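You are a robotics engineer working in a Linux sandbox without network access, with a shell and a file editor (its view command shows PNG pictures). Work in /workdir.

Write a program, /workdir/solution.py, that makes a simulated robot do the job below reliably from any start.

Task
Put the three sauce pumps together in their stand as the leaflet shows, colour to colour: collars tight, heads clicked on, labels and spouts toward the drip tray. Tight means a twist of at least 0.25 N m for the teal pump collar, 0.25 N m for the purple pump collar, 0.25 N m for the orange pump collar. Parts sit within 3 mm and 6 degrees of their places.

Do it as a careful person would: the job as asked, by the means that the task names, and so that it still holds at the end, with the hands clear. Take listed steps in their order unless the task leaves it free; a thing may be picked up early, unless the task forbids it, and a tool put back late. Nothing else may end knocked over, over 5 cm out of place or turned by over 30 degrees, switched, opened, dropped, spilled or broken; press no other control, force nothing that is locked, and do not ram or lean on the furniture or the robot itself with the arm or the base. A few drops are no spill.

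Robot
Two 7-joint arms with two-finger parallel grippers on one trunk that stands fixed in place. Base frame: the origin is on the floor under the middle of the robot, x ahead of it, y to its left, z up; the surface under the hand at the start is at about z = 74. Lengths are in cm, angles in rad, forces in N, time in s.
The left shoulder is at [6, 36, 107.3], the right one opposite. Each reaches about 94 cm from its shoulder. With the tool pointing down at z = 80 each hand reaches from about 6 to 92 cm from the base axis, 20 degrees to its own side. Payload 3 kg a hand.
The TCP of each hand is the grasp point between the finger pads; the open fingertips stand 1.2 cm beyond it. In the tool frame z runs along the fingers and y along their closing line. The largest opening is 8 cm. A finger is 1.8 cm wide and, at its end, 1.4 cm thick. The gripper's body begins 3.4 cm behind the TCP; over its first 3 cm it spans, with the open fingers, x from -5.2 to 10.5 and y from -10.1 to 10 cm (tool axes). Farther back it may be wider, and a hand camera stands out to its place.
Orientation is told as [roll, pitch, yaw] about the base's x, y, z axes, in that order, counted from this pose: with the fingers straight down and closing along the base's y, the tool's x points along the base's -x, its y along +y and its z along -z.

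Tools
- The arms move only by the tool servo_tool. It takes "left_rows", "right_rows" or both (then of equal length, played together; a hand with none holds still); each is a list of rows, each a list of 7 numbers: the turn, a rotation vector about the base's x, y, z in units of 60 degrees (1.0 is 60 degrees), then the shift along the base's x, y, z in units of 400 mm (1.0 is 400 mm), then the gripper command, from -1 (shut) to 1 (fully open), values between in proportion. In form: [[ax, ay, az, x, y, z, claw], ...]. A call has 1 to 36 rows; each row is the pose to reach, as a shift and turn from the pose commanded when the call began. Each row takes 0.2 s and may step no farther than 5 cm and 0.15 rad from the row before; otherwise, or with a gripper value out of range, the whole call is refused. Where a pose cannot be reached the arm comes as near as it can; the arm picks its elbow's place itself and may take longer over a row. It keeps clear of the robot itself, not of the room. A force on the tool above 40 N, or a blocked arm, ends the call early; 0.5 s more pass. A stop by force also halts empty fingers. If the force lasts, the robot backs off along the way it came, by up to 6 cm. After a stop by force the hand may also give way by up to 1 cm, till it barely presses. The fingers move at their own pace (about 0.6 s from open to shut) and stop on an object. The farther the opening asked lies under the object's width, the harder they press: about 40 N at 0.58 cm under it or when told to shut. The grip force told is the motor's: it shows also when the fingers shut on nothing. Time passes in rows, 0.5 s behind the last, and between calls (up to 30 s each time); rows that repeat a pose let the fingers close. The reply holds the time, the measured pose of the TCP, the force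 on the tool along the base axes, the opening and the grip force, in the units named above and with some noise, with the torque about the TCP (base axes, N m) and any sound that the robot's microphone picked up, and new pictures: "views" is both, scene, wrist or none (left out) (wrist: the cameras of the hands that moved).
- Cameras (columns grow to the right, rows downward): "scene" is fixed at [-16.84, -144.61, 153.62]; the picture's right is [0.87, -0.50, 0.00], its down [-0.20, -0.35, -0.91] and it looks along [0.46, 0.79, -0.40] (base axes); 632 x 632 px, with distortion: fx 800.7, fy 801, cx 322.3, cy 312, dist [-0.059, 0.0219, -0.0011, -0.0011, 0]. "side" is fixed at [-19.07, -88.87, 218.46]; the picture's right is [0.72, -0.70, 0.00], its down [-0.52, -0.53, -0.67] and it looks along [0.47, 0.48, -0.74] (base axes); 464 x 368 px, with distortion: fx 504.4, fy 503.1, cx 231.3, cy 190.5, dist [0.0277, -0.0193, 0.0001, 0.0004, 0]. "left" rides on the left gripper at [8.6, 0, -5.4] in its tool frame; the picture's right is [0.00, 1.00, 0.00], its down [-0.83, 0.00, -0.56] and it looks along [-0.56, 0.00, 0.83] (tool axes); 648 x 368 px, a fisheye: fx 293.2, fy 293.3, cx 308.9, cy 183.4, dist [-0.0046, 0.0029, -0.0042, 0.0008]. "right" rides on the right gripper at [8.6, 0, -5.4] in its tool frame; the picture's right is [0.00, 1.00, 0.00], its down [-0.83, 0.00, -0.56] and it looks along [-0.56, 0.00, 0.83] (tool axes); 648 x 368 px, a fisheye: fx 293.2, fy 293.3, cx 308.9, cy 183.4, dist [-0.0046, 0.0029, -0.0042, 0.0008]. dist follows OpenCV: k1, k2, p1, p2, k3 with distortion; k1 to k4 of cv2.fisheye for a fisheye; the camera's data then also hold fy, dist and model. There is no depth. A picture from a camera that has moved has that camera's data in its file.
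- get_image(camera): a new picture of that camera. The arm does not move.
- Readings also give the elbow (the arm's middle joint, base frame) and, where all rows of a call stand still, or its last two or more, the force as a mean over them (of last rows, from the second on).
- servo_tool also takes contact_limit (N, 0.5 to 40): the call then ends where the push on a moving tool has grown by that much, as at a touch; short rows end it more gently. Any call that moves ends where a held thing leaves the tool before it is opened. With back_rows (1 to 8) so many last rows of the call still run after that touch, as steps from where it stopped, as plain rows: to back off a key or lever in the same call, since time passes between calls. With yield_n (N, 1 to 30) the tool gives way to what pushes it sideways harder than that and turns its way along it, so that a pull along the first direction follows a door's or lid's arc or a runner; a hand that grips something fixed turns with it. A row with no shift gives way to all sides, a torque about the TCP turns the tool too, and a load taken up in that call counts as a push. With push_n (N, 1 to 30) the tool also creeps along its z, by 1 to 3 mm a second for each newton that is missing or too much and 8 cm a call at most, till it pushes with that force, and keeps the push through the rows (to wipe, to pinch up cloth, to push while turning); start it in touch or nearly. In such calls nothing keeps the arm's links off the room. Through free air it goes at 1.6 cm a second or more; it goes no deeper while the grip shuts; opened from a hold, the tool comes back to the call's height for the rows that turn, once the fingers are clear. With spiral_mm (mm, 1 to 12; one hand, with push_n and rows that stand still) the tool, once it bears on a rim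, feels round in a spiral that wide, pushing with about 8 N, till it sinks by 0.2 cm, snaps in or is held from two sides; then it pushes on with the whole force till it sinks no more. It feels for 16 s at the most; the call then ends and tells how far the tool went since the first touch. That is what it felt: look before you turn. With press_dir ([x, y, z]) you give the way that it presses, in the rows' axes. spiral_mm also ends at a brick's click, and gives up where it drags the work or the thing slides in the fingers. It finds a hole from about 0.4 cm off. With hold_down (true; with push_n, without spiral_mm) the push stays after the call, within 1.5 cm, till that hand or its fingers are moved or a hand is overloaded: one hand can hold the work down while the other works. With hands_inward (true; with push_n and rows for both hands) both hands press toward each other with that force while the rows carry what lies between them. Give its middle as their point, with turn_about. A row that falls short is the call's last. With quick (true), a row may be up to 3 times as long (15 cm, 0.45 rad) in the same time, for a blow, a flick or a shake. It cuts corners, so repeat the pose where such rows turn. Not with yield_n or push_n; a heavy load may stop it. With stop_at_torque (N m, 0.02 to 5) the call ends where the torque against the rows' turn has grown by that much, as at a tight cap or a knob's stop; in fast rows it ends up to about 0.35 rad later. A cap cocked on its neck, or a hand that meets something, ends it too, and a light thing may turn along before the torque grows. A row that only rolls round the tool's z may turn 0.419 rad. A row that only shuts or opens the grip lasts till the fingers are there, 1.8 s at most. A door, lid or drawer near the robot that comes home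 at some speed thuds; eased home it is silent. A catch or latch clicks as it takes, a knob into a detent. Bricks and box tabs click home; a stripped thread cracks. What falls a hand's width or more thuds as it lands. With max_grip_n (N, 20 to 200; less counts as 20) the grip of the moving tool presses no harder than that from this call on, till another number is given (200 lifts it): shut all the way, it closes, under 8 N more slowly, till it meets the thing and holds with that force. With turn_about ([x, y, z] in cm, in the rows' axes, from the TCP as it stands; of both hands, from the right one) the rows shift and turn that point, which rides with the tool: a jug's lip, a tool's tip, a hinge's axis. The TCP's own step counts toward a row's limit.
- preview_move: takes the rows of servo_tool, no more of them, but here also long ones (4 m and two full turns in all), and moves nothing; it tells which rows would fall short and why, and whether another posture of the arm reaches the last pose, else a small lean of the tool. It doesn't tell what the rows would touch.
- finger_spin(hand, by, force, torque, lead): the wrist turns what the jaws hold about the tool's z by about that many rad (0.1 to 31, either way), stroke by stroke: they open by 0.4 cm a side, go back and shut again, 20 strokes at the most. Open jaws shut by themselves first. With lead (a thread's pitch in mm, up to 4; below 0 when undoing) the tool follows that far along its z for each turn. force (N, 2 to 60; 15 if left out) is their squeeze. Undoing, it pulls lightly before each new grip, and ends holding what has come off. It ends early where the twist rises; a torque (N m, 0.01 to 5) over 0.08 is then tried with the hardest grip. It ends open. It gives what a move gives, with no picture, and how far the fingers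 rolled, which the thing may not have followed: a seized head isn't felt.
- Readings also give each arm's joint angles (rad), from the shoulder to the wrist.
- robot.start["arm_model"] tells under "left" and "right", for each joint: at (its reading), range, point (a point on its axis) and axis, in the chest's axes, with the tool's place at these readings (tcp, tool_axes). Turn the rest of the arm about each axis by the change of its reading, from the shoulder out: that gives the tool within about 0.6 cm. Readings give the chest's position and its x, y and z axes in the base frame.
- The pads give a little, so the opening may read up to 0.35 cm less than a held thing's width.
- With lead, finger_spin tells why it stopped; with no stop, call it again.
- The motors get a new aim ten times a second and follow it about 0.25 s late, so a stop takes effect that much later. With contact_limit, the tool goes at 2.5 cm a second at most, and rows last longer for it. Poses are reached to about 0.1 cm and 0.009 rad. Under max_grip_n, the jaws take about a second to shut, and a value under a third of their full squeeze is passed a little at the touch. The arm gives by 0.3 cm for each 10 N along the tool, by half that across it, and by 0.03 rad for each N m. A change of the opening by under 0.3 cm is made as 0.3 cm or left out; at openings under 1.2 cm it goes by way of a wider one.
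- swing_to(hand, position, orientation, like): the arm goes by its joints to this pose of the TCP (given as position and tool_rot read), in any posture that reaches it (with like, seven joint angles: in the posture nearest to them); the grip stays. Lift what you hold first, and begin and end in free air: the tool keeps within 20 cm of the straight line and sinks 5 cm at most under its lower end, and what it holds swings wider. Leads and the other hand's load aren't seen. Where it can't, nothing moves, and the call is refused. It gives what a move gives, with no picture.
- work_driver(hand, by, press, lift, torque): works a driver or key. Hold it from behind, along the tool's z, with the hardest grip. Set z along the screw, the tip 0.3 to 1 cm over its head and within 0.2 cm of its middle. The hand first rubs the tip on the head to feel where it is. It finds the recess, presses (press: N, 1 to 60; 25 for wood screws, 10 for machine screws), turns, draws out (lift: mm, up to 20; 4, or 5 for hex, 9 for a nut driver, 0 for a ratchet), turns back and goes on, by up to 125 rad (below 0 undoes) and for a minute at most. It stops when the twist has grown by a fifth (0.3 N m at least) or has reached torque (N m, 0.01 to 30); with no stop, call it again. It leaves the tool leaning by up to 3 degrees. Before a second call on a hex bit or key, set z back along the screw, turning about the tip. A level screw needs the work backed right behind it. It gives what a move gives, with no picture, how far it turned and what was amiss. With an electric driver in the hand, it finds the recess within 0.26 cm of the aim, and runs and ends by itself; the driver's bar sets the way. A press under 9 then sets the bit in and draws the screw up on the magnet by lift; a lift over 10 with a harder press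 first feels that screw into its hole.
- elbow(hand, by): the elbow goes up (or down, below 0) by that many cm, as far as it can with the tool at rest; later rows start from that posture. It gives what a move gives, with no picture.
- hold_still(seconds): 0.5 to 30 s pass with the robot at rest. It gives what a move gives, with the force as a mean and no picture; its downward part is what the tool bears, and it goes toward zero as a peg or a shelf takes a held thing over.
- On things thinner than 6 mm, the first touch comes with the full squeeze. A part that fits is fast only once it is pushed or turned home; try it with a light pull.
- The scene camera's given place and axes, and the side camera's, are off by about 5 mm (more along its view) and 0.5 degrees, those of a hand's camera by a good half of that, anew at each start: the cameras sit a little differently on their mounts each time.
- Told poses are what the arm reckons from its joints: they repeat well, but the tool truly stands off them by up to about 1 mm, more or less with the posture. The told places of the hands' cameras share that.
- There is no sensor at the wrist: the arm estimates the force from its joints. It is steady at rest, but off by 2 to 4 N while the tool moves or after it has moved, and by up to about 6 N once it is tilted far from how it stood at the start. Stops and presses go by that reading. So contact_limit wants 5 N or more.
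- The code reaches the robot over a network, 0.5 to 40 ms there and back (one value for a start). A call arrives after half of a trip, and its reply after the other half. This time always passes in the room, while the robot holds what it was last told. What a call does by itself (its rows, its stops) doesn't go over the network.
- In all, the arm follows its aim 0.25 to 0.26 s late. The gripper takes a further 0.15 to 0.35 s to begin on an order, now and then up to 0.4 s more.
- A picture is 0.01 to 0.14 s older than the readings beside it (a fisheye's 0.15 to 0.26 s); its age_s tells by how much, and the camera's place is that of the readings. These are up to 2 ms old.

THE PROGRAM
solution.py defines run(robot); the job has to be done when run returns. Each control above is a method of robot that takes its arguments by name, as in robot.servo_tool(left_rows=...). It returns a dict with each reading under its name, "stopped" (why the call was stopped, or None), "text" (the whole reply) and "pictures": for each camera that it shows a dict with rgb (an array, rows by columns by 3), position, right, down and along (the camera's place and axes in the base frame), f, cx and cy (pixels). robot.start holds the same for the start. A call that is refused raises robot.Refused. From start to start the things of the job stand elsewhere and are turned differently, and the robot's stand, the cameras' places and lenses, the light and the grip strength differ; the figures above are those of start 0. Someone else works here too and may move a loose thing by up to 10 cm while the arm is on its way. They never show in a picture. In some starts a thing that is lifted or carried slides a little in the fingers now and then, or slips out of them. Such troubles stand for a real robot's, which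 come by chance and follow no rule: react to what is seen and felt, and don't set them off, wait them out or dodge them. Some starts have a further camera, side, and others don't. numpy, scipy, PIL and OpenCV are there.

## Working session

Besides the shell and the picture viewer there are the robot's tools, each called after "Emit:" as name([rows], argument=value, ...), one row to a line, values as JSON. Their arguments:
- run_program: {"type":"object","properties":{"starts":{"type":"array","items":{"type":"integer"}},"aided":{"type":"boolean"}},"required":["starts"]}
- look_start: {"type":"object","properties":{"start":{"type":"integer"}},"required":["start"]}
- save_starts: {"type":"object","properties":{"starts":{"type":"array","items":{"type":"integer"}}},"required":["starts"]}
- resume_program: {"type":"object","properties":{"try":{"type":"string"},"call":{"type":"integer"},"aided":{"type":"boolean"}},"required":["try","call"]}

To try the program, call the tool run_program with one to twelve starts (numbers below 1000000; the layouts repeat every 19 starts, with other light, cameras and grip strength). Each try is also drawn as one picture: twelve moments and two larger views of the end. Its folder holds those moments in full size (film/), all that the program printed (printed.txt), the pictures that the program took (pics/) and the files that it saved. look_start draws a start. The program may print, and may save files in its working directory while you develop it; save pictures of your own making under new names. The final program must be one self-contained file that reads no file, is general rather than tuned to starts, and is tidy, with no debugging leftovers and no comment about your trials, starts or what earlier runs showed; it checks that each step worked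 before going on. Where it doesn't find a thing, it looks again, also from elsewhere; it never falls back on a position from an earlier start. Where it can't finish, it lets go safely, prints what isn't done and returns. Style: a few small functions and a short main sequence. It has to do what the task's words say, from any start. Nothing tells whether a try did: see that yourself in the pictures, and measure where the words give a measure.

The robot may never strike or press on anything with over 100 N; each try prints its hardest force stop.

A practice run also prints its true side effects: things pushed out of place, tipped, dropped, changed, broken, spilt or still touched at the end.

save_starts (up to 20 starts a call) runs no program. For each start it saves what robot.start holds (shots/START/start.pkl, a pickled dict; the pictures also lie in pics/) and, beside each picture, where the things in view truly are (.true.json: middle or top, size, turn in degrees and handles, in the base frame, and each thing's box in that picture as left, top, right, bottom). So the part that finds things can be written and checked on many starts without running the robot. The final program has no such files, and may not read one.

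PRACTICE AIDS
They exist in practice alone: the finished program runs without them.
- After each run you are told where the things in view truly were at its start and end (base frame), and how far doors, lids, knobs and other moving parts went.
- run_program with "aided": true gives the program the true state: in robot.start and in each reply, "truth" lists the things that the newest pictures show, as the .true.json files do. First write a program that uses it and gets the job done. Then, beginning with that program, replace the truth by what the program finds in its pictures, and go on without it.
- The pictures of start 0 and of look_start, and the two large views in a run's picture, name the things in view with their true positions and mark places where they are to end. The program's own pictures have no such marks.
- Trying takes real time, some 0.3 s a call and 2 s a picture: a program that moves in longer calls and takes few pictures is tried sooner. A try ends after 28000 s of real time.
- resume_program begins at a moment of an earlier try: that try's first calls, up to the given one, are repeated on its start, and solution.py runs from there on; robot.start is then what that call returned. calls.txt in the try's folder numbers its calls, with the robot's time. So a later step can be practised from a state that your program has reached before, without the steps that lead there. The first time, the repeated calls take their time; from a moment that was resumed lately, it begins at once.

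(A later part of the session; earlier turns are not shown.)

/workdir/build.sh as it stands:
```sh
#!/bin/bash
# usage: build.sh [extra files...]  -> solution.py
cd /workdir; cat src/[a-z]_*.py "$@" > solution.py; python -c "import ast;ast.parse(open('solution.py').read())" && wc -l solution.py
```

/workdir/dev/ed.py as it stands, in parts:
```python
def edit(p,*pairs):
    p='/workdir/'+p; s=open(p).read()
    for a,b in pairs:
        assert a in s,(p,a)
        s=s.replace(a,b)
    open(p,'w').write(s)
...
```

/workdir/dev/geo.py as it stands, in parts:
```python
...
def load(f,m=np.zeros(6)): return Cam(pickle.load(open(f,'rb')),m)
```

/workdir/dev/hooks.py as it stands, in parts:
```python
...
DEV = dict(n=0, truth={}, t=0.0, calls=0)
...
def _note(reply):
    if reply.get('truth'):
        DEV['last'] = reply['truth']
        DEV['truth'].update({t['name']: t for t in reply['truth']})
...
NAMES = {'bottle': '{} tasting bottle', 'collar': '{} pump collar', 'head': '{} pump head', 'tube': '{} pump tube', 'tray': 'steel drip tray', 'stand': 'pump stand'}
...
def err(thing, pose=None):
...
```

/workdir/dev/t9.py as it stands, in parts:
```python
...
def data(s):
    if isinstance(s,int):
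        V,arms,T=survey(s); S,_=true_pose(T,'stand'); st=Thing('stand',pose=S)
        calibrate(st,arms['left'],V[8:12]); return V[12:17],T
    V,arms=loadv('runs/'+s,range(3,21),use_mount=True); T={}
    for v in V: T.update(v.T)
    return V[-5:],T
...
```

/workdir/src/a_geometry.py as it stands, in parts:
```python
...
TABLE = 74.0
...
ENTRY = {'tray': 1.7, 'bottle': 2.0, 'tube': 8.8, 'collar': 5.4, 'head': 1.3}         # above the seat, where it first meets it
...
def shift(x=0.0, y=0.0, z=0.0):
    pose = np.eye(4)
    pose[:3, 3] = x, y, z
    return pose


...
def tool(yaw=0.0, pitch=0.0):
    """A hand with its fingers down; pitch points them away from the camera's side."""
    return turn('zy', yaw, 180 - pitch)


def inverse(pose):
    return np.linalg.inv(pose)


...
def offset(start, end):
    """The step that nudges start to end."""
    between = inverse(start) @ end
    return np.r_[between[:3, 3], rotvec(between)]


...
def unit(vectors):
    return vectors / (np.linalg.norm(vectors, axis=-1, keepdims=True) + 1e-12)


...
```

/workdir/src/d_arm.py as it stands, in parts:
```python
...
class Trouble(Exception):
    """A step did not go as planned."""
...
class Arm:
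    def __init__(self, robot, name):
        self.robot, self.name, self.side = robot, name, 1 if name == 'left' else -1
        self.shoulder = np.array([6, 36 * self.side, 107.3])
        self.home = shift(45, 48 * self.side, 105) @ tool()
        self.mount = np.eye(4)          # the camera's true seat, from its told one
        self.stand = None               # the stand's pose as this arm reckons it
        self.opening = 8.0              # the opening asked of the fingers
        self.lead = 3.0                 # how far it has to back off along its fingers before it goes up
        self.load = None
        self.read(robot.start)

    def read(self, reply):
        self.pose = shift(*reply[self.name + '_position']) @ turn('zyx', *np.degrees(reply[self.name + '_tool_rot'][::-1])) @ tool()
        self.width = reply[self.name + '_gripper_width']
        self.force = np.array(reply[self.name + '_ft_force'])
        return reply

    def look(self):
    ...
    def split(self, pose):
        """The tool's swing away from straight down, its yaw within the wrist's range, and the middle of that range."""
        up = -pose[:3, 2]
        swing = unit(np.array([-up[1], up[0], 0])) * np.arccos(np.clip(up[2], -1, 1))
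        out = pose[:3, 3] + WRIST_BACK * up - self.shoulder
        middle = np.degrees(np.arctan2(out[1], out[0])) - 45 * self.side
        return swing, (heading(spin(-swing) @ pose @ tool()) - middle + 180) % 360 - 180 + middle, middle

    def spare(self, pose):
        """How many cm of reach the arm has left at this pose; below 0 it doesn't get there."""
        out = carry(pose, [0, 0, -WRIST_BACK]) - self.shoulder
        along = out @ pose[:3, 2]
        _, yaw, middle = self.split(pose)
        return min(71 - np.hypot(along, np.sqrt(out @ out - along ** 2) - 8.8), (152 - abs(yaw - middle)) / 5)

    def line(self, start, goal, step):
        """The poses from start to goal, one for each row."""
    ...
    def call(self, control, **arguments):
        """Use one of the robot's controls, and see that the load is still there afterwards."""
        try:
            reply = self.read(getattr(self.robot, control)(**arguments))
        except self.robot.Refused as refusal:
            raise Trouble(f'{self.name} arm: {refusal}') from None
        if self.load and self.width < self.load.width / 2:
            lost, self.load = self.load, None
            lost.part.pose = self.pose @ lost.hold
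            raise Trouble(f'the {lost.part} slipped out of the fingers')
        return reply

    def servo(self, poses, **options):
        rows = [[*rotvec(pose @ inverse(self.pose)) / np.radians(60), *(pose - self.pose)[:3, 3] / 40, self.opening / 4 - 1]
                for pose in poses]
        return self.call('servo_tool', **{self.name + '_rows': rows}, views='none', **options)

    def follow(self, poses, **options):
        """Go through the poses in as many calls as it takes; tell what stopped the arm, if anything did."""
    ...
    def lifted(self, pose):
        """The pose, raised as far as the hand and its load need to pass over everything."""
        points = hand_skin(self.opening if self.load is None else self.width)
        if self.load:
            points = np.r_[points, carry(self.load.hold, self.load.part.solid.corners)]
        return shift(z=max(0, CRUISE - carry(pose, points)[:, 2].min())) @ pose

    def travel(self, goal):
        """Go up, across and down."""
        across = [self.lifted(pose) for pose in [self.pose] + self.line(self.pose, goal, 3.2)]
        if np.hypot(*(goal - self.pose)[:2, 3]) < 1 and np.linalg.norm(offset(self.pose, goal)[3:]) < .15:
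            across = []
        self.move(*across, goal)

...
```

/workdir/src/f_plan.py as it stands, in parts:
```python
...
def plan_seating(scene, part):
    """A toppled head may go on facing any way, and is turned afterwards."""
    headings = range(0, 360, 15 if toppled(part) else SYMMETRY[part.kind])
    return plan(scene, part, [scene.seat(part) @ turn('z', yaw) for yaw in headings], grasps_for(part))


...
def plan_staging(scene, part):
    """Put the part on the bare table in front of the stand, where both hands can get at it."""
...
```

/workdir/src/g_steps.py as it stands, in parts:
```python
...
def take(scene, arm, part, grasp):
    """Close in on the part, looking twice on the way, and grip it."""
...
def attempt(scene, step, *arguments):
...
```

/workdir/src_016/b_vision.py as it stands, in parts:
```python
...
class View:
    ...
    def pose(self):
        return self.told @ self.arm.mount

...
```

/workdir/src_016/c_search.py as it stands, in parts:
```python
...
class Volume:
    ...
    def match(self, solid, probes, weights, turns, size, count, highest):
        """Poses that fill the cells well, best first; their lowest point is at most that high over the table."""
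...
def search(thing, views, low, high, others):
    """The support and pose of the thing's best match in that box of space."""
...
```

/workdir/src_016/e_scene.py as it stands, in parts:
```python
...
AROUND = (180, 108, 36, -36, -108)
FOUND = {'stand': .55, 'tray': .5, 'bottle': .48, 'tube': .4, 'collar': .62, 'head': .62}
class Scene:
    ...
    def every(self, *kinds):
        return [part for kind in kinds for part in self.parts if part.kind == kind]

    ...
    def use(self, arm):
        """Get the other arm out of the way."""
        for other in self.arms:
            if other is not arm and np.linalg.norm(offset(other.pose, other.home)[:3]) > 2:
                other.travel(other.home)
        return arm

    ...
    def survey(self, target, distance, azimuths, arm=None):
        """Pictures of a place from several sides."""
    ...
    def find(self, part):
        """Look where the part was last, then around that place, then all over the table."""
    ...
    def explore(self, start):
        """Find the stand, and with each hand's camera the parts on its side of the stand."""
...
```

```bash
cd /workdir; grep -n "teal head" runs/017_start63/log.txt | head -20 | cut -c1-220; awk '/stage teal head/{f=1} f' runs/017_start63/log.txt | grep -v "refit" | head -50 | cut -c1-330
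```

```text
9:  52.5 c27 v15 scan teal head 0.8 [ 62.67 -18.79  75.07] yaw -170.0 tilt 105.2 ERR [-0.03  0.01  0.17] yaw -93.0 truetilt 92
10:  75.9 c35 v19   near teal head 0.83 [ 62.67 -18.83  74.95] yaw -167.9 tilt 92.2 ERR [-0.03 -0.03  0.05] yaw -90.9 truetilt 92
171: 765.6 c238 v80 stage teal head right 2.2 (array([-0.04, -0.03,  0.  ]), np.float64(92.6739762855502)) [46.98 -5.6  75.3 ]
181: 788.5 c252 v84 seat teal head right 6.8 (array([-0.18,  0.07,  0.  ]), np.float64(59.98650393041456)) (array([ 0.45, -1.3 ,  0.  ]), np.float64(19.047650272835455))
195: 820.5 c269 v88 seat teal head right 10.2 (array([-0.18,  0.01,  0.  ]), np.float64(58.38969598754504)) (array([ 0.11, -1.57,  0.  ]), np.float64(4.047650272835469))
217: 870.5 c294 v94 inspect teal head 0.0 [70.23  2.2  90.67] yaw 100.8 tilt 2.8 ERR [ 24.23  52.5  -13.23] yaw -152.2 truetilt 95
218: 889.9 c304 v99 scan teal head 0.23 [66.38  5.48 78.11] yaw 68.6 tilt 133.9 ERR [ 20.38  55.78 -25.79] yaw 175.6 truetilt 95
220: 919.8 c316 v104 scan teal head 0.14 [69.72  3.87 87.4 ] yaw 164.1 tilt 23.7 ERR [10.42 93.57 86.1 ] yaw -176.9 truetilt 180
221: 949.7 c328 v109 scan teal head 0.19 [68.48  6.77 87.72] yaw 147.1 tilt 20.9 ERR [ 9.18 96.47 86.42] yaw 166.1 truetilt 180
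222: 970.4 c338 v114 scan teal head 0.29 [68.04  4.93 85.66] yaw -137.9 tilt 85.1 ERR [ 8.74 94.63 84.36] yaw -118.9 truetilt 180
223: 995.6 c349 v119 scan teal head 0.16 [64.78 -8.48 90.88] yaw -5.0 tilt 94.8 ERR [ 5.48 81.22 89.58] yaw 14.0 truetilt 180
224:1015.2 c359 v124 scan teal head 0.35 [69.07  2.49 87.1 ] yaw -114.9 tilt 13.1 ERR [ 9.77 92.19 85.8 ] yaw -95.9 truetilt 180
225:1015.2 c359 v124 TROUBLE the teal head is not to be seen
226:1035.7 c369 v129 scan teal head 0.15 [69.87  3.95 87.42] yaw 161.2 tilt 33.7 ERR [10.57 93.65 86.12] yaw -179.8 truetilt 180
227:1065.9 c381 v134 scan teal head 0.18 [68.36  6.93 87.87] yaw 145.4 tilt 18.1 ERR [ 9.06 96.63 86.57] yaw 164.4 truetilt 180
228:1094.6 c393 v139 scan teal head 0.14 [64.64 -8.83 91.1 ] yaw -8.7 tilt 94.3 ERR [ 5.34 80.87 89.8 ] yaw 10.3 truetilt 180
229:1123.4 c405 v144 scan teal head 0.28 [67.98  4.95 85.74] yaw -139.1 tilt 84.0 ERR [ 8.68 94.65 84.44] yaw -120.1 truetilt 180
230:1151.8 c417 v149 scan teal head 0.34 [68.98  2.44 87.19] yaw -113.8 tilt 13.8 ERR [ 9.68 92.14 85.89] yaw -94.8 truetilt 180
231:1151.8 c417 v149 TROUBLE the teal head is not to be seen
232:1172.8 c427 v154 scan teal head 0.16 [70.26  3.4  87.18] yaw 151.8 tilt 47.9 ERR [10.96 93.1  85.88] yaw 170.8 truetilt 180
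 765.6 c238 v80 stage teal head right 2.2 (array([-0.04, -0.03,  0.  ]), np.float64(92.6739762855502)) [46.98 -5.6  75.3 ]
 771.2 c240 v81    confirm [0.75 0.76] 0.01
 772.6 c242 v82    confirm [0.62 0.69] 0.08
 776.0 c244 v82    feel -0.01 [1.3 0.6 0. ] 
 777.2 c245 v82    grip 1.69 [1.3 0.6 0. ]
 781.3 c247 v83    in hand 0.28 0.28 0.08 [-0.    0.01 -0.04  0.03  0.12 -0.61] was [49.64 -5.6  77.94] yaw 159.6 tilt 89.8 ERR [-0.06  0.    0.04] yaw -70.4 truetilt 88 now [49.64 -5.57 77.98] yaw 160.2 tilt 89.9 ERR [-0.06  0.03  0.08] yaw -69.8 truetilt 88
 784.6 c249 v83    feel 0.02 [-1.6  1.  -0.5] stopped in row 7 (right hand): the force on the tool changed
 788.5 c252 v84    let go 0.68 [-0.02 -0.05 -0.   -0.04  0.17 -0.25] [49.67 -5.64 74.88] yaw 159.4 tilt 89.9 ERR [-0.03 -0.04 -0.02] yaw -90.6 truetilt 92
 788.5 c252 v84 seat teal head right 6.8 (array([-0.18,  0.07,  0.  ]), np.float64(59.98650393041456)) (array([ 0.45, -1.3 ,  0.  ]), np.float64(19.047650272835455))
 792.5 c254 v85    confirm [0.66 0.75] 0.07
 794.2 c256 v86    confirm [0.12 0.78] 0.28
 796.6 c258 v86    feel 0.01 [-0.2  1.1 -0.6] 
 798.5 c259 v86    feel -0.0 [ 1.1  3.  -0.7] 
 799.7 c260 v86    grip 1.73 [ 1.2  1.5 -0.6]
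 805.8 c261 v86       [right p=[69.51  4.43 96.21] w=1.72 F=[-0.8  0.2 -2.5]] ['right hand out of reach, approached as far as the arm can: row 27 (row 27: joint 5, 7 at its end (1 is at the shoulder); short by 1.2 cm and 0.017 rad)']
 806.8 c262 v86       [right p=[69.42  4.48 94.77] w=1.72 F=[ 0.2 -1.1 -0.6]] ['right hand out of reach, approached as far as the arm can: row 2 (row 2: joint 5, 7 at its end (1 is at the shoulder); short by 1.8 cm and 0.017 rad)']
 806.8 c262 v86 TROUBLE right arm: the arm fell short
 813.1 c264 v87    in hand 0.59 0.59 0.37 [-0.04  0.01 -0.3  -0.33  2.82  2.65] was [49.85 -5.45 77.7 ] yaw 154.1 tilt 99.1 ERR [ 0.15  0.15 -0.4 ] yaw -141.9 truetilt 102 now [49.86 -5.49 77.94] yaw 150.4 tilt 101.7 ERR [ 0.16  0.11 -0.16] yaw -145.6 truetilt 102
 816.6 c266 v87    feel 0.0 [-0.2  1.8 -0.3] stopped in row 8 (right hand): the force on the tool changed
 820.5 c269 v88    let go 0.72 [-0.07 -0.06 -0.02  0.08 -0.01  0.26] [49.81 -5.56 74.67] yaw 154.0 tilt 98.7 ERR [ 0.01  0.04 -0.23] yaw -97.0 truetilt 92
 820.5 c269 v88 seat teal head right 10.2 (array([-0.18,  0.01,  0.  ]), np.float64(58.38969598754504)) (array([ 0.11, -1.57,  0.  ]), np.float64(4.047650272835469))
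 823.7 c271 v89    confirm [0.65 0.78] 0.09
 826.5 c273 v90    confirm [0.47 0.6 ] 0.21
 830.3 c275 v90    feel -0.03 [-0.6  1.6 -0.2] 
 831.5 c276 v90    grip 1.69 [-0.7  1.6 -0.2]
 840.8 c278 v91    in hand 0.36 0.36 0.27 [-0.01  0.01 -0.24 -0.08 -0.16 -0.99] was [70.67  2.24 92.73] yaw 105.2 tilt 0.1 ERR [ 0.17  0.04 -0.07] yaw 0.2 truetilt 2 now [70.43  2.25 92.79] yaw 105.3 tilt 1.0 ERR [-0.07  0.05 -0.01] yaw 0.3 truetilt 2
 840.8 c278 v91    stand 0.0 [66.97 -3.96 75.5 ] yaw 0.1 tilt 0.0 ERR [-0.03  0.04  0.  ] yaw 0.1 truetilt 0
 840.8 c278 v91    under 0.41 [70.02  4.53 85.41] yaw 0.1 tilt 0.0 ERR [-0.08  0.03  0.01] yaw 0.0 truetilt 0
 843.9 c280 v91       [right p=[69.47  4.55 89.77] w=1.69 F=[-0.8 -1.2 -3.5]] ['the right forearm leant on something, up to 32 N', 'stopped in row 6 (right hand): the arm was blocked (forearm on something outside); the commanded pose is now the measured one']
 843.9 c280 v91    feel 0.24 [-0.8 -1.2 -3.5] stopped in row 6 (right hand): the arm was blocked (forearm 
 844.8 c281 v91       [right p=[69.53  4.53 89.82] w=1.69 F=[-0.2 -0.9 -3.7]] ['the right forearm leant on something, up to 26 N', 'stopped in row 2 (right hand): the arm was blocked; the commanded pose is now the measured one']
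 844.8 c281 v91    click [69.53  4.53 89.82] [-0.2 -0.9 -3.7] stopped in row 2 (right hand): the arm was blocked; the commanded pose is now the measured one
 845.8 c282 v91       [right p=[69.53  4.5  89.71] w=1.69 F=[-1.6 -1.4 -3.5]] ['the right forearm leant on something, up to 44 N', 'stopped in row 3 (right hand): the arm was blocked (forearm on something outside); the commanded pose is now the measured one']
 845.8 c282 v91    click [69.53  4.5  89.71] [-1.6 -1.4 -3.5] stopped in row 3 (right hand): the arm was blocked (forearm on something outside); the commanded pose is now the measured one
 846.8 c283 v91       [right p=[69.54  4.5  89.73] w=1.69 F=[-0.9 -1.  -2.8]] ['the right forearm leant on something, up to 9 N']
 846.8 c283 v91    after [69.54  4.5  89.73] [-0.9 -1.  -2.8]
 847.9 c284 v91       [right p=[69.55  4.46 89.73] w=2.99 F=[-0.3 -1.3 -2.7]] ['the right forearm leant on something, up to 14 N']
 848.8 c285 v91       [right p=[68.99  4.31 89.94] w=2.99 F=[-0.7 -1.4 -3.6]] ['the right forearm leant on something, up to 28 N', 'stopped in row 2 (right hand): the arm was blocked (hand on something outside); the commanded pose is now the measured one']
 848.8 c285 v91 TROUBLE right arm: stopped in row 2 (right hand): the arm was blocked (hand on something outside); the commanded pose is now the measured one
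 851.4 c287 v91       [right p=[67.55  4.27 91.36] w=3.0 F=[-1.5 -0.5 -3.7]] ['the right forearm leant on something, up to 33 N', 'stopped in row 3 (right hand): the arm was blocked (hand on something outside); the commanded pose is now the measured one']
 870.5 c294 v94 inspect teal head 0.0 [70.23  2.2  90.67] yaw 100.8 tilt 2.8 ERR [ 24.23  52.5  -13.23] yaw -152.2 truetilt 95
 889.9 c304 v99 scan teal head 0.23 [66.38  5.48 78.11] yaw 68.6 tilt 133.9 ERR [ 20.38  55.78 -25.79] yaw 175.6 truetilt 95
 905.6 c307 v99       [right p=[ 53.1    3.16 102.08] w=7.99 F=[ 0.6  0.4 -0.9]] ['heard: thud, thud']
 919.8 c316 v104 scan teal head 0.14 [69.72  3.87 87.4 ] yaw 164.1 tilt 23.7 ERR [10.42 93.57 86.1 ] yaw -176.9 truetilt 180
 949.7 c328 v109 scan teal head 0.19 [68.48  6.77 87.72] yaw 147.1 tilt 20.9 ERR [ 9.18 96.47 86.42] yaw 166.1 truetilt 180
 970.4 c338 v114 scan teal head 0.29 [68.04  4.93 85.66] yaw -137.9 tilt 85.1 ERR [ 8.74 94.63 84.36] yaw -118.9 truetilt 180
 995.6 c349 v119 scan teal head 0.16 [64.78 -8.48 90.88] yaw -5.0 tilt 94.8 ERR [ 5.48 81.22 89.58] yaw 14.0 truetilt 180
1015.2 c359 v124 scan teal head 0.35 [69.07  2.49 87.1 ] yaw -114.9 tilt 13.1 ERR [ 9.77 92.19 85.8 ] yaw -95.9 truetilt 180
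1015.2 c359 v124 TROUBLE the teal head is not to be seen
1035.7 c369 v129 scan teal head 0.15 [69.87  3.95 87.42] yaw 161.2 tilt 33.7 ERR [10.57 93.65 86.12] yaw -179.8 truetilt 180
```

```bash
cd /workdir && awk '/DONE orange bottle/{f=1} f' runs/017_start64/log.txt | head -32 | cut -c1-400
```

```text
 252.2 c107 v48 DONE orange bottle [ 70.05 -12.38  80.36] yaw 0.2 tilt 1.0 ERR [-0.05  0.02 -0.04] yaw 0.2 truetilt 0
 252.2 c107 v48 stage purple bottle left 5.5 (array([-0.79, -0.03,  0.  ]), np.float64(92.05616633519361)) [48.   -3.87 74.  ]
 258.9 c109 v49    confirm [0.59 0.63] 0.1
 258.9 c109 v49    refit [68.35 45.9  76.56] yaw 92.2 tilt 90.0 ERR [-0.05 -0.   -0.04] yaw 0.2 truetilt 90
 260.4 c111 v50    confirm [0.65 0.67] 0.04
 260.4 c111 v50    refit [68.37 45.89 76.56] yaw 92.4 tilt 90.0 ERR [-0.03 -0.01 -0.04] yaw 0.4 truetilt 90
 263.8 c113 v50    feel -0.0 [-0.1 -1.3  0.2] 
 265.8 c114 v50    feel -0.05 [ 0.7 -2.1  0.6] 
 267.4 c115 v50    grip 5.18 [ 0.7 -2.4  1. ]
 269.4 c116 v50       [left p=[67.38 46.22 95.51] w=0.0 F=[ 0.4 -2.7  1.5]] ['heard: thud', 'stopped in row 7 (left hand): the held thing left the tool; the commanded pose is now the measured one']
 269.4 c116 v50 TROUBLE the purple bottle slipped out of the fingers
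 290.4 c128 v55 scan purple bottle 0.65 [77.86 48.77 76.55] yaw 24.3 tilt 90.0 ERR [-0.04  0.07 -0.05] yaw 109.3 truetilt 90
 307.1 c136 v59   near purple bottle 0.75 [77.9  48.88 76.56] yaw 24.4 tilt 90.0 ERR [ 0.    0.18 -0.04] yaw 109.4 truetilt 90
 307.1 c136 v59 label purple 0.81
 307.1 c136 v59 TROUBLE no hand can get at the purple bottle
 325.0 c146 v64 scan purple bottle 0.74 [77.87 48.83 76.55] yaw 24.5 tilt 90.0 ERR [-0.03  0.13 -0.05] yaw 109.5 truetilt 90
 343.2 c154 v68   near purple bottle 0.73 [77.89 48.87 76.56] yaw 24.6 tilt 90.0 ERR [-0.01  0.17 -0.04] yaw 109.6 truetilt 90
 343.2 c154 v68 label purple 0.81
 343.2 c154 v68 TROUBLE no hand can get at the purple bottle
 361.1 c164 v73 scan purple bottle 0.75 [77.87 48.85 76.55] yaw 24.5 tilt 90.0 ERR [-0.03  0.15 -0.05] yaw 109.5 truetilt 90
 379.4 c172 v77   near purple bottle 0.74 [77.9  48.87 76.56] yaw 24.5 tilt 90.0 ERR [ 0.    0.17 -0.04] yaw 109.5 truetilt 90
 379.4 c172 v77 label purple 0.81
 379.4 c172 v77 TROUBLE no hand can get at the purple bottle
 397.1 c182 v82 scan purple bottle 0.73 [77.88 48.83 76.55] yaw 24.4 tilt 90.0 ERR [-0.02  0.13 -0.05] yaw 109.4 truetilt 90
 415.3 c190 v86   near purple bottle 0.76 [77.91 48.85 76.56] yaw 24.4 tilt 90.0 ERR [ 0.01  0.15 -0.04] yaw 109.4 truetilt 90
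 415.3 c190 v86 label purple 0.81
 415.3 c190 v86 TROUBLE no hand can get at the purple bottle
 433.5 c200 v91 scan purple bottle 0.74 [77.88 48.84 76.55] yaw 24.5 tilt 90.0 ERR [-0.02  0.14 -0.05] yaw 109.5 truetilt 90
 451.8 c208 v95   near purple bottle 0.74 [77.91 48.85 76.56] yaw 24.4 tilt 90.0 ERR [ 0.01  0.15 -0.04] yaw 109.4 truetilt 90
 451.8 c208 v95 label purple 0.81
 451.8 c208 v95 TROUBLE no hand can get at the purple bottle
 451.8 c208 v95 GIVEN UP purple bottle [77.91 48.85 76.56] yaw 114.4 tilt 90.0 ERR [ 0.01  0.15 -0.04] yaw -160.6 truetilt 90
```

```bash
cd /workdir && ls runs/017_start63 runs/017_start63/film; python - <<'EOF'
import pickle
s=pickle.load(open('shots/0/start.pkl','rb'))
m=s['arm_model']
print(m.keys())
for k,v in m['right'].items():
    if isinstance(v,list) and isinstance(v[0],dict):
        for j in v: print(j)
    else: print(k,v)
print([k for k in s])
EOF
sed -n 258,290p runs/017_start63/calls.txt | cut -c1-200
```

```text
runs/017_start63:
calls.txt
film
film.png
log.txt
pics
printed.txt
solution.py
v

runs/017_start63/film:
00_0s.png
01_44s.png
02_82s.png
03_135s.png
04_208s.png
05_280s.png
06_393s.png
07_535s.png
08_897s.png
09_1237s.png
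10_1378s.png
11_1554s.png
dict_keys(['left', 'right'])
at [0.03351, -0.29304, 0.08308, 2.4487, 0.02845, 0.98506, 0.09634]
range [[-2.86234, 2.86234], [-1.72788, 1.72788], [-2.86234, 2.86234], [0.10472, 3.03687], [-2.86234, 2.86234], [-0.57596, 3.12414], [-3.64774, 2.07694]]
point [[6.0, -36.0, 0.0], [6.0, -36.0, 0.0], [-3.13, -36.31, 30.25], [4.72, -35.36, 32.63], [41.08, -31.57, 18.28], [41.08, -31.57, 18.28], [49.84, -30.72, 7.58]]
axis [[0.0, 0.0, 1.0], [-0.0334, 0.9994, 0.0], [-0.2888, -0.0097, 0.9573], [-0.1128, 0.9933, -0.024], [0.8295, 0.0808, -0.5527], [-0.0971, 0.9953, -0.0002], [0.0001, -0.0002, -1.0]]
slides [False, False, False, False, False, False, False]
tcp [49.84, -30.72, -2.42]
tool_axes [[-1.0, -0.0009, -0.0001], [-0.0009, 1.0, -0.0002], [0.0001, -0.0002, -1.0]]
['stopped', 'text', 'time', 'left_position', 'left_tool_rot', 'left_ft_force', 'left_moment', 'left_gripper_width', 'left_grip_force', 'left_joint angles', 'left_elbow', 'right_position', 'right_tool_rot', 'right_ft_force', 'right_moment', 'right_gripper_width', 'right_grip_force', 'right_joint angles', 'right_elbow', 'chest position', 'chest axes', 'pictures', 'arm_model']
258 796.6 s servo_tool
259 798.5 s servo_tool
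260 799.7 s servo_tool
261 805.8 s servo_tool
262 806.8 s servo_tool
263 813.1 s servo_tool
264 813.2 s get_image
265 814.5 s servo_tool
266 816.6 s servo_tool
267 817.8 s servo_tool
268 820.5 s servo_tool
269 820.6 s get_image
270 823.7 s servo_tool
271 823.7 s get_image
272 826.5 s servo_tool
273 826.6 s get_image
274 828.0 s servo_tool
275 830.3 s servo_tool
276 831.5 s servo_tool
277 840.8 s servo_tool
278 840.9 s get_image
279 842.2 s servo_tool
280 843.9 s servo_tool
281 844.8 s servo_tool
282 845.8 s servo_tool
283 846.8 s servo_tool
284 847.9 s servo_tool
285 848.8 s servo_tool
286 849.5 s servo_tool
287 851.4 s servo_tool
288 857.9 s servo_tool
289 863.3 s servo_tool
290 863.3 s get_image
```

View /workdir/runs/017_start63/film.png

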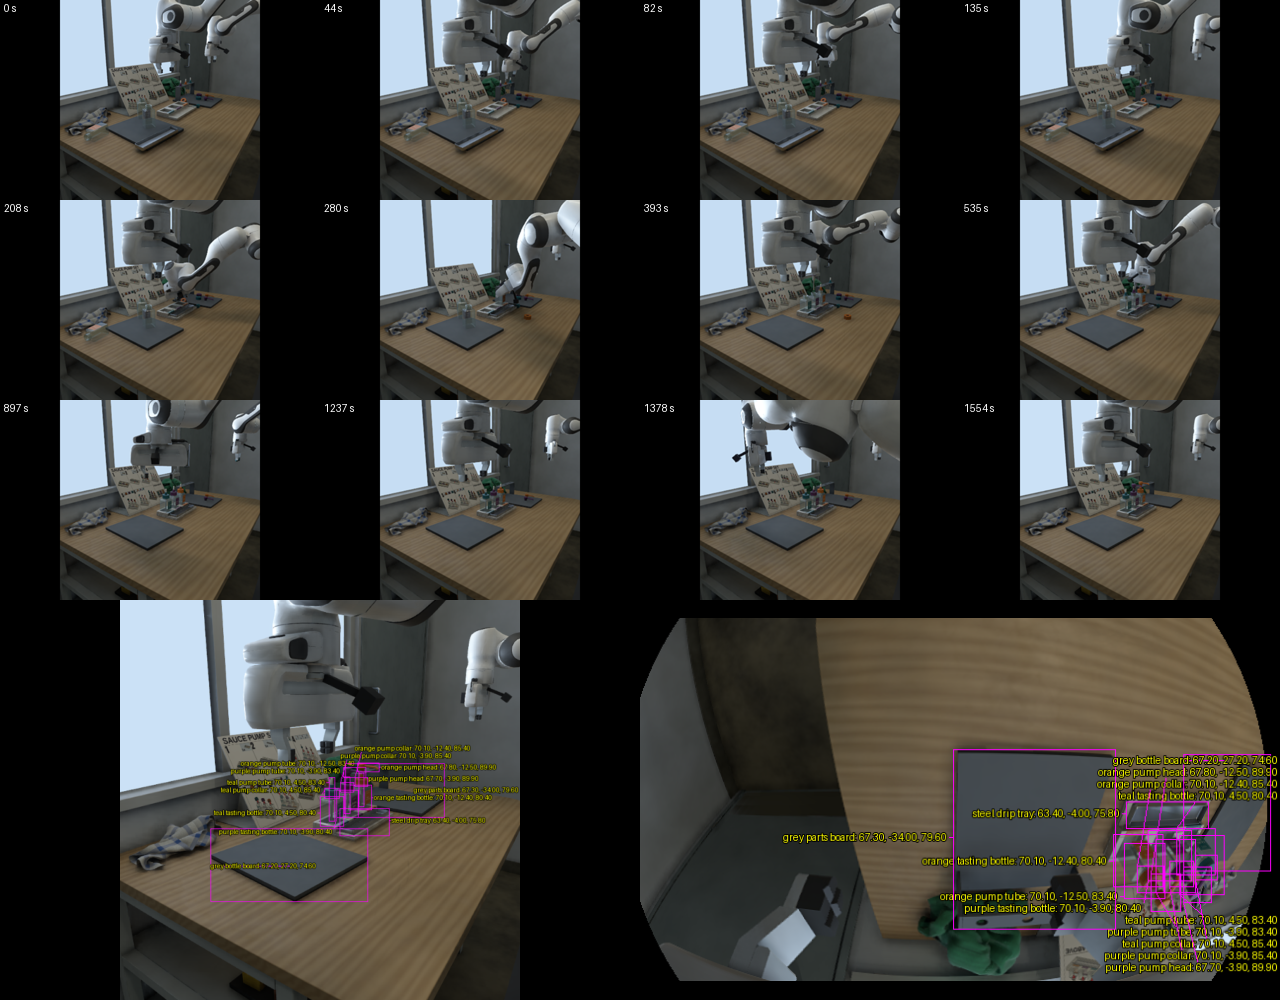

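```bash
cd /workdir && cat > dev/posture.py <<'EOF'

def run(robot):
    import pickle
    scene = Scene(robot); arm = scene.right; data = []
    scene.left.travel(scene.left.home)
    def go(goal):
        poses = arm.line(arm.pose, goal, 4) + [goal] * 2; short = ''
        while poses:
            r = arm.servo(poses[:16]); poses = poses[16:]
            if 'out of reach' in r['text'] or r['stopped']:
                short = [l for l in r['text'].split('\n') if 'out of reach' in l or 'stopped' in l][0][-110:]
        m = offset(arm.pose, goal)
        return dict(q=r['right_joint angles'], elbow=r['right_elbow'], pose=arm.pose, goal=goal, miss=(np.linalg.norm(m[:3]), np.linalg.norm(m[3:])), short=short)
    place = shift(70, 2, 98)
    for swing in (56, 69, 82):
        for direction in (-90, -60, -35, -10, 15, 40, 65, 90, 115):
            for cam in (1, -1):
                goal = place @ tool(direction + (0 if cam > 0 else 180), swing * cam)
                if arm.spare(goal) < 0: continue
                a = go(place @ tool(45)); b = go(goal)
                data.append((swing, direction, cam, a, b))
                print(swing, direction, cam, np.degrees(a['q'])[[2, 4]].round(), np.degrees(b['q']).round(), np.round(b['miss'], 2), b['short'], file=open('out.txt', 'a'))
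    pickle.dump(data, open('posture.pkl', 'wb'))
EOF
./build.sh dev/hooks.py dev/posture.py
```

```text
1370 solution.py
```

Emit:
run_program(starts=[0], aided=true)

```text
start 0: the program ran to its end; ended at 538 s after 178 calls; force stops 0; side effects: none; picture: runs/018_start0/film.png
truly, at the start (base frame, cm): teal tasting bottle middle [81.6, 28.6, 80.6], turned 94.0 degrees; teal pump tube middle [77.8, -46.8, 82.8], turned 90.0 degrees; purple tasting bottle middle [79.7, 10.5, 80.6], turned 163.0 degrees; purple pump tube middle [77.8, -31.2, 82.8], turned 90.0 degrees; orange tasting bottle middle [67.3, 24.1, 80.6], turned 100.0 degrees; orange pump tube middle [77.8, -39.0, 82.8], turned 90.0 degrees; steel drip tray middle [56.4, 25.3, 76.0], turned 111.0 degrees; teal pump collar middle [69.8, -39.0, 76.2], turned 90.0 degrees; teal pump head middle [58.9, -31.2, 76.5], turned -90.0 degrees; purple pump collar middle [67.7, -47.4, 76.2], turned 146.0 degrees; purple pump head middle [56.8, -37.5, 76.5], turned -132.0 degrees; orange pump collar middle [70.7, -32.5, 76.2], turned 126.0 degrees; orange pump head middle [59.0, -46.8, 76.5], turned -90.0 degrees; grey bottle board middle [68.1, 20.5, 74.6], turned -89.0 degrees; grey parts board middle [67.3, -39.0, 79.6], turned -90.0 degrees; pump stand middle [67.0, -9.0, 75.5], turned -90.0 degrees
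truly, at the end (base frame, cm): teal tasting bottle middle [81.6, 28.6, 80.6], turned 94.0 degrees; teal pump tube middle [77.8, -46.8, 82.8], turned 90.0 degrees; purple tasting bottle middle [79.7, 10.5, 80.6], turned 163.0 degrees; purple pump tube middle [77.8, -31.2, 82.8], turned 90.0 degrees; orange tasting bottle middle [67.3, 24.1, 80.6], turned 100.0 degrees; orange pump tube middle [77.8, -39.0, 82.8], turned 90.0 degrees; steel drip tray middle [56.4, 25.3, 76.0], turned 111.0 degrees; teal pump collar middle [69.8, -39.0, 76.2], turned 90.0 degrees; teal pump head middle [58.9, -31.2, 76.5], turned -90.0 degrees; purple pump collar middle [67.7, -47.4, 76.2], turned 146.0 degrees; purple pump head middle [56.8, -37.5, 76.5], turned -132.0 degrees; orange pump collar middle [70.7, -32.5, 76.2], turned 126.0 degrees; orange pump head middle [59.0, -46.8, 76.5], turned -90.0 degrees; pump stand middle [67.0, -9.0, 75.5], turned -90.0 degrees; grey bottle board middle [68.1, 20.5, 74.6], turned -89.0 degrees; pump leaflet middle [94.8, -7.4, 87.3], turned -90.0 degrees
```

```bash
cd /workdir; cat runs/018_start0/out.txt | sed 's/\.//g; s/  */ /g' | cut -c1-170
```

```text
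56 -60 1 [ 16 -11] [ 55 53 -20 63 -39 82 112] [007 001] 
56 -60 -1 [ 15 -11] [ 42 52 3 62 -56 88 -63] [01 0 ] 
56 -35 1 [ 14 -10] [ 56 38 -20 89 -56 54 111] [007 0 ] 
56 -35 -1 [ 16 -11] [ 37 37 5 88 -70 63 -65] [011 001] 
56 -10 1 [ 15 -10] [ 59 33 -30 101 -71 25 109] [01 001] 
56 -10 -1 [ 14 -10] [ 32 30 3 100 -85 37 -68] [006 001] 
56 15 1 [ 13 -10] [ 73 45 -55 109 -35 -18 69] [004 001] 
56 15 -1 [ 19 -13] [ 24 30 4 99 -111 13 -63] [007 0 ] 
56 40 1 [ 16 -12] [ 8 35 23 113 -10 -20 -9] [002 0 ] 
56 40 -1 [ 18 -13] [ 36 36 -18 104 -54 -26 -131] [014 001] 
56 65 1 [ 19 -14] [-25 52 62 109 5 0 -62] [006 001] 
56 90 1 [ 17 -12] [-24 54 61 97 17 32 -89] [005 001] 
56 115 1 [ 18 -13] [ -14 59 53 74 14 66 -100] [007 0 ] 
56 115 -1 [ 17 -12] [ 5 48 22 71 41 74 69] [005 001] 
69 -60 1 [ 16 -12] [ 58 59 -23 59 -46 87 114] [008 001] 
69 -60 -1 [ 17 -12] [ 46 57 -1 57 -64 95 -61] [002 001] 
69 -35 1 [ 16 -12] [ 70 45 -36 90 -58 53 118] [003 0 ] 
69 -35 -1 [ 8 -6] [ 48 39 -8 88 -76 65 -58] [005 0 ] 
69 -10 1 [ 8 -6] [ 89 58 -70 104 -54 7 118] [006 0 ] 
69 -10 -1 [ 1 -1] [ 55 33 -22 101 -96 36 -49] [003 001] 
69 15 1 [ 2 -2] [ 79 55 -57 113 2 -31 47] [005 001] 
69 15 -1 [ 6 -4] [ 52 32 -24 99 -143 17 -19] [009 001] 
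69 40 1 [ 3 -2] [ 59 33 -31 102 150 26 -140] [005 0 ] 
69 40 -1 [-41 31] [ -7 47 44 113 2 -33 -210] [036 01 ] far as the arm can: row 4 (row 4: joint 6, 7 at its end (1 is at the shoulder); short by 02 cm and 0105 rad)
69 65 1 [-31 23] [ 25 30 2 103 111 38 -133] [003 001] 
69 90 1 [-30 22] [ 18 36 2 93 84 61 -124] [015 001] 
69 90 -1 [-29 22] [ 32 37 -15 93 92 68 56] [009 001] 
69 115 1 [-28 21] [ 13 51 6 68 64 85 -119] [006 0 ] 
69 115 -1 [-28 20] [ 24 51 -13 68 77 92 58] [008 0 ] 
82 -60 1 [-30 22] [ 79 85 -74 58 -6 81 100] [007 001] 
82 -60 -1 [-29 21] [ 69 70 -46 56 -36 87 -69] [008 001] 
82 -35 1 [-28 20] [ 96 89 -82 93 3 38 92] [004 0 ] 
82 -35 -1 [-27 19] [ 83 58 -55 90 -52 50 -58] [01 0 ] 
82 -10 1 [-28 20] [ 99 94 -80 108 29 0 68] [008 0 ] 
82 -10 -1 [-25 19] [ 96 78 -82 105 -54 4 -46] [009 001] 
82 15 1 [-25 18] [ 98 99 -85 97 164 15 -67] [03 003] 
82 15 -1 [-71 59] [ 61 33 -31 105 -150 34 -5] [01 001] 
82 40 1 [ 5 -3] [ 54 31 -27 108 164 42 -155] [007 0 ] 
82 40 -1 [-36 27] [ -38 98 86 102 -164 26 -103] [011 018] far as the arm can: row 5 (row 5: joint 2, 5 at its end (1 is at the shoulder); short by 01 cm and 0087 rad)
82 65 1 [ 84 -73] [-35 93 74 101 -74 -8 -22] [006 0 ] 
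82 90 1 [ 56 -45] [-37 96 85 98 -18 28 -82] [003 0 ] 
82 90 -1 [ 36 -27] [-28 63 64 96 49 37 58] [005 0 ] 
82 115 1 [ 36 -27] [-24 85 76 71 5 68 -98] [014 001] 
82 115 -1 [ 32 -23] [-12 65 46 69 42 77 66] [004 0 ] 
```

```bash
cd /workdir && cat > dev/moves.py <<'EOF'
import pickle,glob,sys,re,numpy as np
for r in sorted(glob.glob('runs/'+sys.argv[1])):
    log=open(r+'/log.txt').read().split('\n'); acts=[(float(l.split()[0]),' '.join(l.split()[3:6])) for l in log if re.search(r'v\d+ (seat|stage) ',l)]
    last={}
    for f in sorted(glob.glob(r+'/v/*.pkl')):
        p=pickle.load(open(f,'rb'))
        for t in p['truth'] or []:
            n=t['name']; c=np.array(t['centre'])
            if n in last and np.linalg.norm(c-last[n][0])>1.5:
                key=n.split()[0]+' '+n.split()[-1] if 'tray' not in n else 'tray'
                held=any(key in a and ta<=p['t'] for ta,a in acts) and any(' grip ' in l and last[n][1]-60<float(l.split()[0])<=p['t'] and [a for ta,a in acts if ta<=float(l.split()[0])][-1].find(key)>=0 for l in log if l)
                if not held: print(r[5:],n,last[n][0],'->',c,'between',last[n][1],p['t'],'doing',[(ta,a) for ta,a in acts if ta<=p['t']][-1:], 'tcp',p['p'].round())
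            last[n]=(c,p['t'])
EOF
python dev/moves.py '01[4-7]*' | cut -c1-230
```

```text
Traceback (most recent call last):
  File "/workdir/dev/moves.py", line 3, in <module>
    log=open(r+'/log.txt').read().split('\n'); acts=[(float(l.split()[0]),' '.join(l.split()[3:6])) for l in log if re.search(r'v\d+ (seat|stage) ',l)]
        ~~~~^^^^^^^^^^^^^^
FileNotFoundError: [Errno 2] No such file or directory: 'runs/014_start41/log.txt'
```

```bash
cd /workdir && python dev/moves.py '01[6-7]*' | cut -c1-230
```

```text
016_start58 teal pump collar [ 69.8 -24.   76.2] -> [ 66.9 -31.   76.2] between 596.9 598.3 doing [(586.6, 'seat teal collar')] tcp [ 68. -24.  80.]
016_start60 orange tasting bottle [73.6 45.6 76.6] -> [ 48.8 -12.9  82.4] between 365.5 380.9 doing [(351.4, 'stage bottle left')] tcp [ 49. -13.  85.]
016_start60 orange tasting bottle [ 48.8 -12.9  82.4] -> [ 48.8 -12.8  79.4] between 380.9 387.8 doing [(351.4, 'stage bottle left')] tcp [ 48. -11.  96.]
016_start60 teal pump head [52.  -1.5 77.3] -> [58.3 -0.5 75.3] between 552.9 561.8 doing [(542.8, 'seat orange collar')] tcp [ 75. -13.  94.]
016_start60 orange pump head [ 63.9 -41.8  76.5] -> [ 69.3 -40.9  76.2] between 1080.7 1082.1 doing [(1070.2, 'seat orange head')] tcp [ 66. -42.  81.]
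016_start64 purple pump collar [ 70.4 -44.3  76.2] -> [ 75.2 -38.   76.2] between 574.7 576.1 doing [(569.0, 'seat purple collar')] tcp [ 70. -44.  81.]
017_start79 teal pump head [ 75.2 -32.4  76.5] -> [ 70.1 -37.3  76.2] between 253.0 254.5 doing [(239.3, 'stage teal head')] tcp [ 74. -29.  81.]
017_start79 orange tasting bottle [73.6 45.6 76.6] -> [48.   4.9 82.4] between 353.2 366.3 doing [(345.2, 'stage bottle left')] tcp [48.  5. 85.]
017_start79 orange tasting bottle [48.   4.9 82.4] -> [48.   6.2 79.4] between 366.3 373.0 doing [(345.2, 'stage bottle left')] tcp [48.  2. 95.]
```

```bash
cd /workdir && cat > /tmp/e4.py <<'EOF'
exec(open('dev/ed.py').read())
edit('src/d_arm.py',('''        _, yaw, middle = self.split(pose)
        return min(71 - np.hypot(along, np.sqrt(out @ out - along ** 2) - 8.8), (152 - abs(yaw - middle)) / 5)''',
'''        _, yaw, middle = self.split(pose)
        bent_back = np.r_[unit(out[:2]), .55] @ pose[:3, 2]
        return min(71 - np.hypot(along, np.sqrt(out @ out - along ** 2) - 8.8), (152 - abs(yaw - middle)) / 5, 60 * (.56 - bent_back))'''),
("        self.force = np.array(reply[self.name + '_ft_force'])\n","        self.force = np.array(reply[self.name + '_ft_force'])\n        self.swivel = reply[self.name + '_joint angles'][2]\n"),
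("        self.load = None\n        self.read","        self.missed = []                # poses that the arm has failed to get to\n        self.load = None\n        self.read"),
('''slipped out of the fingers')
''','''slipped out of the fingers')
        if 'blocked' in (reply['stopped'] or ''):
            self.missed.append(self.pose)
            raise Trouble(f'the {self.name} arm was blocked')
'''),
('''                    return 'the arm fell short\'''','''                    self.missed.append(poses[count - 1])
                    raise Trouble(f'the {self.name} arm fell short')'''))
edit('src/e_scene.py',('''        """Get the other arm out of the way."""
''','''        """Get the other arm out of the way, and this arm's elbow up if it has swung aside."""
'''),('''                other.travel(other.home)
''','''                other.travel(other.home)
        if abs(arm.swivel) > .7:
            arm.call('elbow', hand=arm.name, by=30)
            log('   elbow', arm.swivel)
'''))
edit('src/f_plan.py',('''    return .6 / room + 4''','''    missed = sum(np.linalg.norm(offset(pose, other) * [1, 1, 1, 40, 40, 40]) < 14 for other in arm.missed)
    return 4 * missed + .6 / room + 4'''))
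EOF
python /tmp/e4.py; export OMP_NUM_THREADS=1 OPENBLAS_NUM_THREADS=1; python dev/plantest.py '[6,7,1,2,4,5,8,9,10]' > /tmp/p1.txt & python dev/plantest.py '[3,11,12,13,14,15,16,17,18]' > /tmp/p2.txt; wait; cat /tmp/p1.txt /tmp/p2.txt
```

```text
6 early | coo stage r6.9(-76/25>75/15) | boo l7.8(90/35>-0/55) | het stage r2.3(90/2>60/2) | het r7.0(60/11>-11/79) 46s
7 bop stage l5.5(90/45>-60/45) | bot stage l4.5(-90/17>-60/45) 45s
1 early | coo stage r3.8(105/31>75/0) 51s
2 early | coo stage r2.3(90/28>60/0) 48s
4 cot r5.9(-43/20>45/20) 36s
5 boo stage l2.2(-6/0>-60/0) 43s
8 early | coo stage r2.7(90/33>60/0) 53s
9  43s
10 tr  stage l4.0(-83/0>-90/0) | early | coo stage r2.7(105/27>45/0) 42s
3 early | coo stage r3.9(90/26>60/12) | early | het stage r6.8(-30/22>62/22) | boo l6.5(90/45>0/45) 44s
11 boo stage l4.1(-186/10>-60/10) 36s
12 cot r5.5(3/20>45/20) 43s
13 early | coo stage r2.1(90/27>60/0) 47s
14 boo stage l1.8(-6/0>-60/0) 42s
15  42s
16 coo r5.7(31/28>45/28) 42s
17 coo r5.6(-48/20>45/20) 46s
18  44s
```

```bash
cd /workdir && cat > dev/drops.py <<'EOF'

def run(robot):
    _note(robot.start)
    scene = Scene(robot); scene.explore(robot.start)
    rng = np.random.default_rng(int(abs(robot.start['left_position'][1]) * 100))
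    def drop(scene, part):
        if not part.views: scene.find(part)
        way = plan_seating(scene, part) or plan_staging(scene, part)
        if not way: raise Trouble('no way')
        arm = way.arm; take(scene, arm, part, way.grasp)
        goal = shift(z=ENTRY[part.kind] + 1.6) @ way.goal @ inverse(arm.load.hold)
        poses = [arm.pose]
        for g in [arm.lifted(p) for p in [arm.pose] + arm.line(arm.pose, goal, 3.2)]: poses += arm.line(poses[-1], g, 4)
        k = int(rng.integers(3, max(5, len(poses) * .7)))
        arm.follow(poses[1:k + 1]); part.pose = arm.pose @ arm.load.hold; arm.load = None; arm.opening = way.grasp.opening
        arm.follow(poses[k + 1:k + 6] + [poses[min(k + 5, len(poses) - 1)]] * 10)
        log('DROPPED', part, part.middle)
        centre = part.middle; part.pose = None; part.views = []
        n = DEV['n']; views = scene.survey([*centre[:2], TABLE + 4], 27, AROUND)
        t = DEV['truth'][NAMES[part.kind].format(part.colour)]
        log('LANDED', part, t['centre'], t['yaw'], t['tilt'], n + 1, DEV['n'])
        if t['centre'][2] > 70:
            n = DEV['n']; views = scene.survey(np.array(t['centre']), 24, (180, 90, 0, -90))
            t = DEV['truth'][NAMES[part.kind].format(part.colour)]
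            log('NEAR', part, t['centre'], t['yaw'], t['tilt'], n + 1, DEV['n'])
            score, pose = scene.match(part, views, np.array(t['centre']), 4 + (part.solid.high - part.solid.low).max() / 2)
            log('FOUND', round(score, 2), err(part, pose))
            if score > FOUND[part.kind]: part.pose = pose
    for part in scene.every('tube', 'collar', 'head', 'tray', 'bottle'):
        attempt(scene, drop, part) or attempt(scene, drop, part)
EOF
./build.sh dev/hooks.py dev/drops.py
```

```text
1388 solution.py
```

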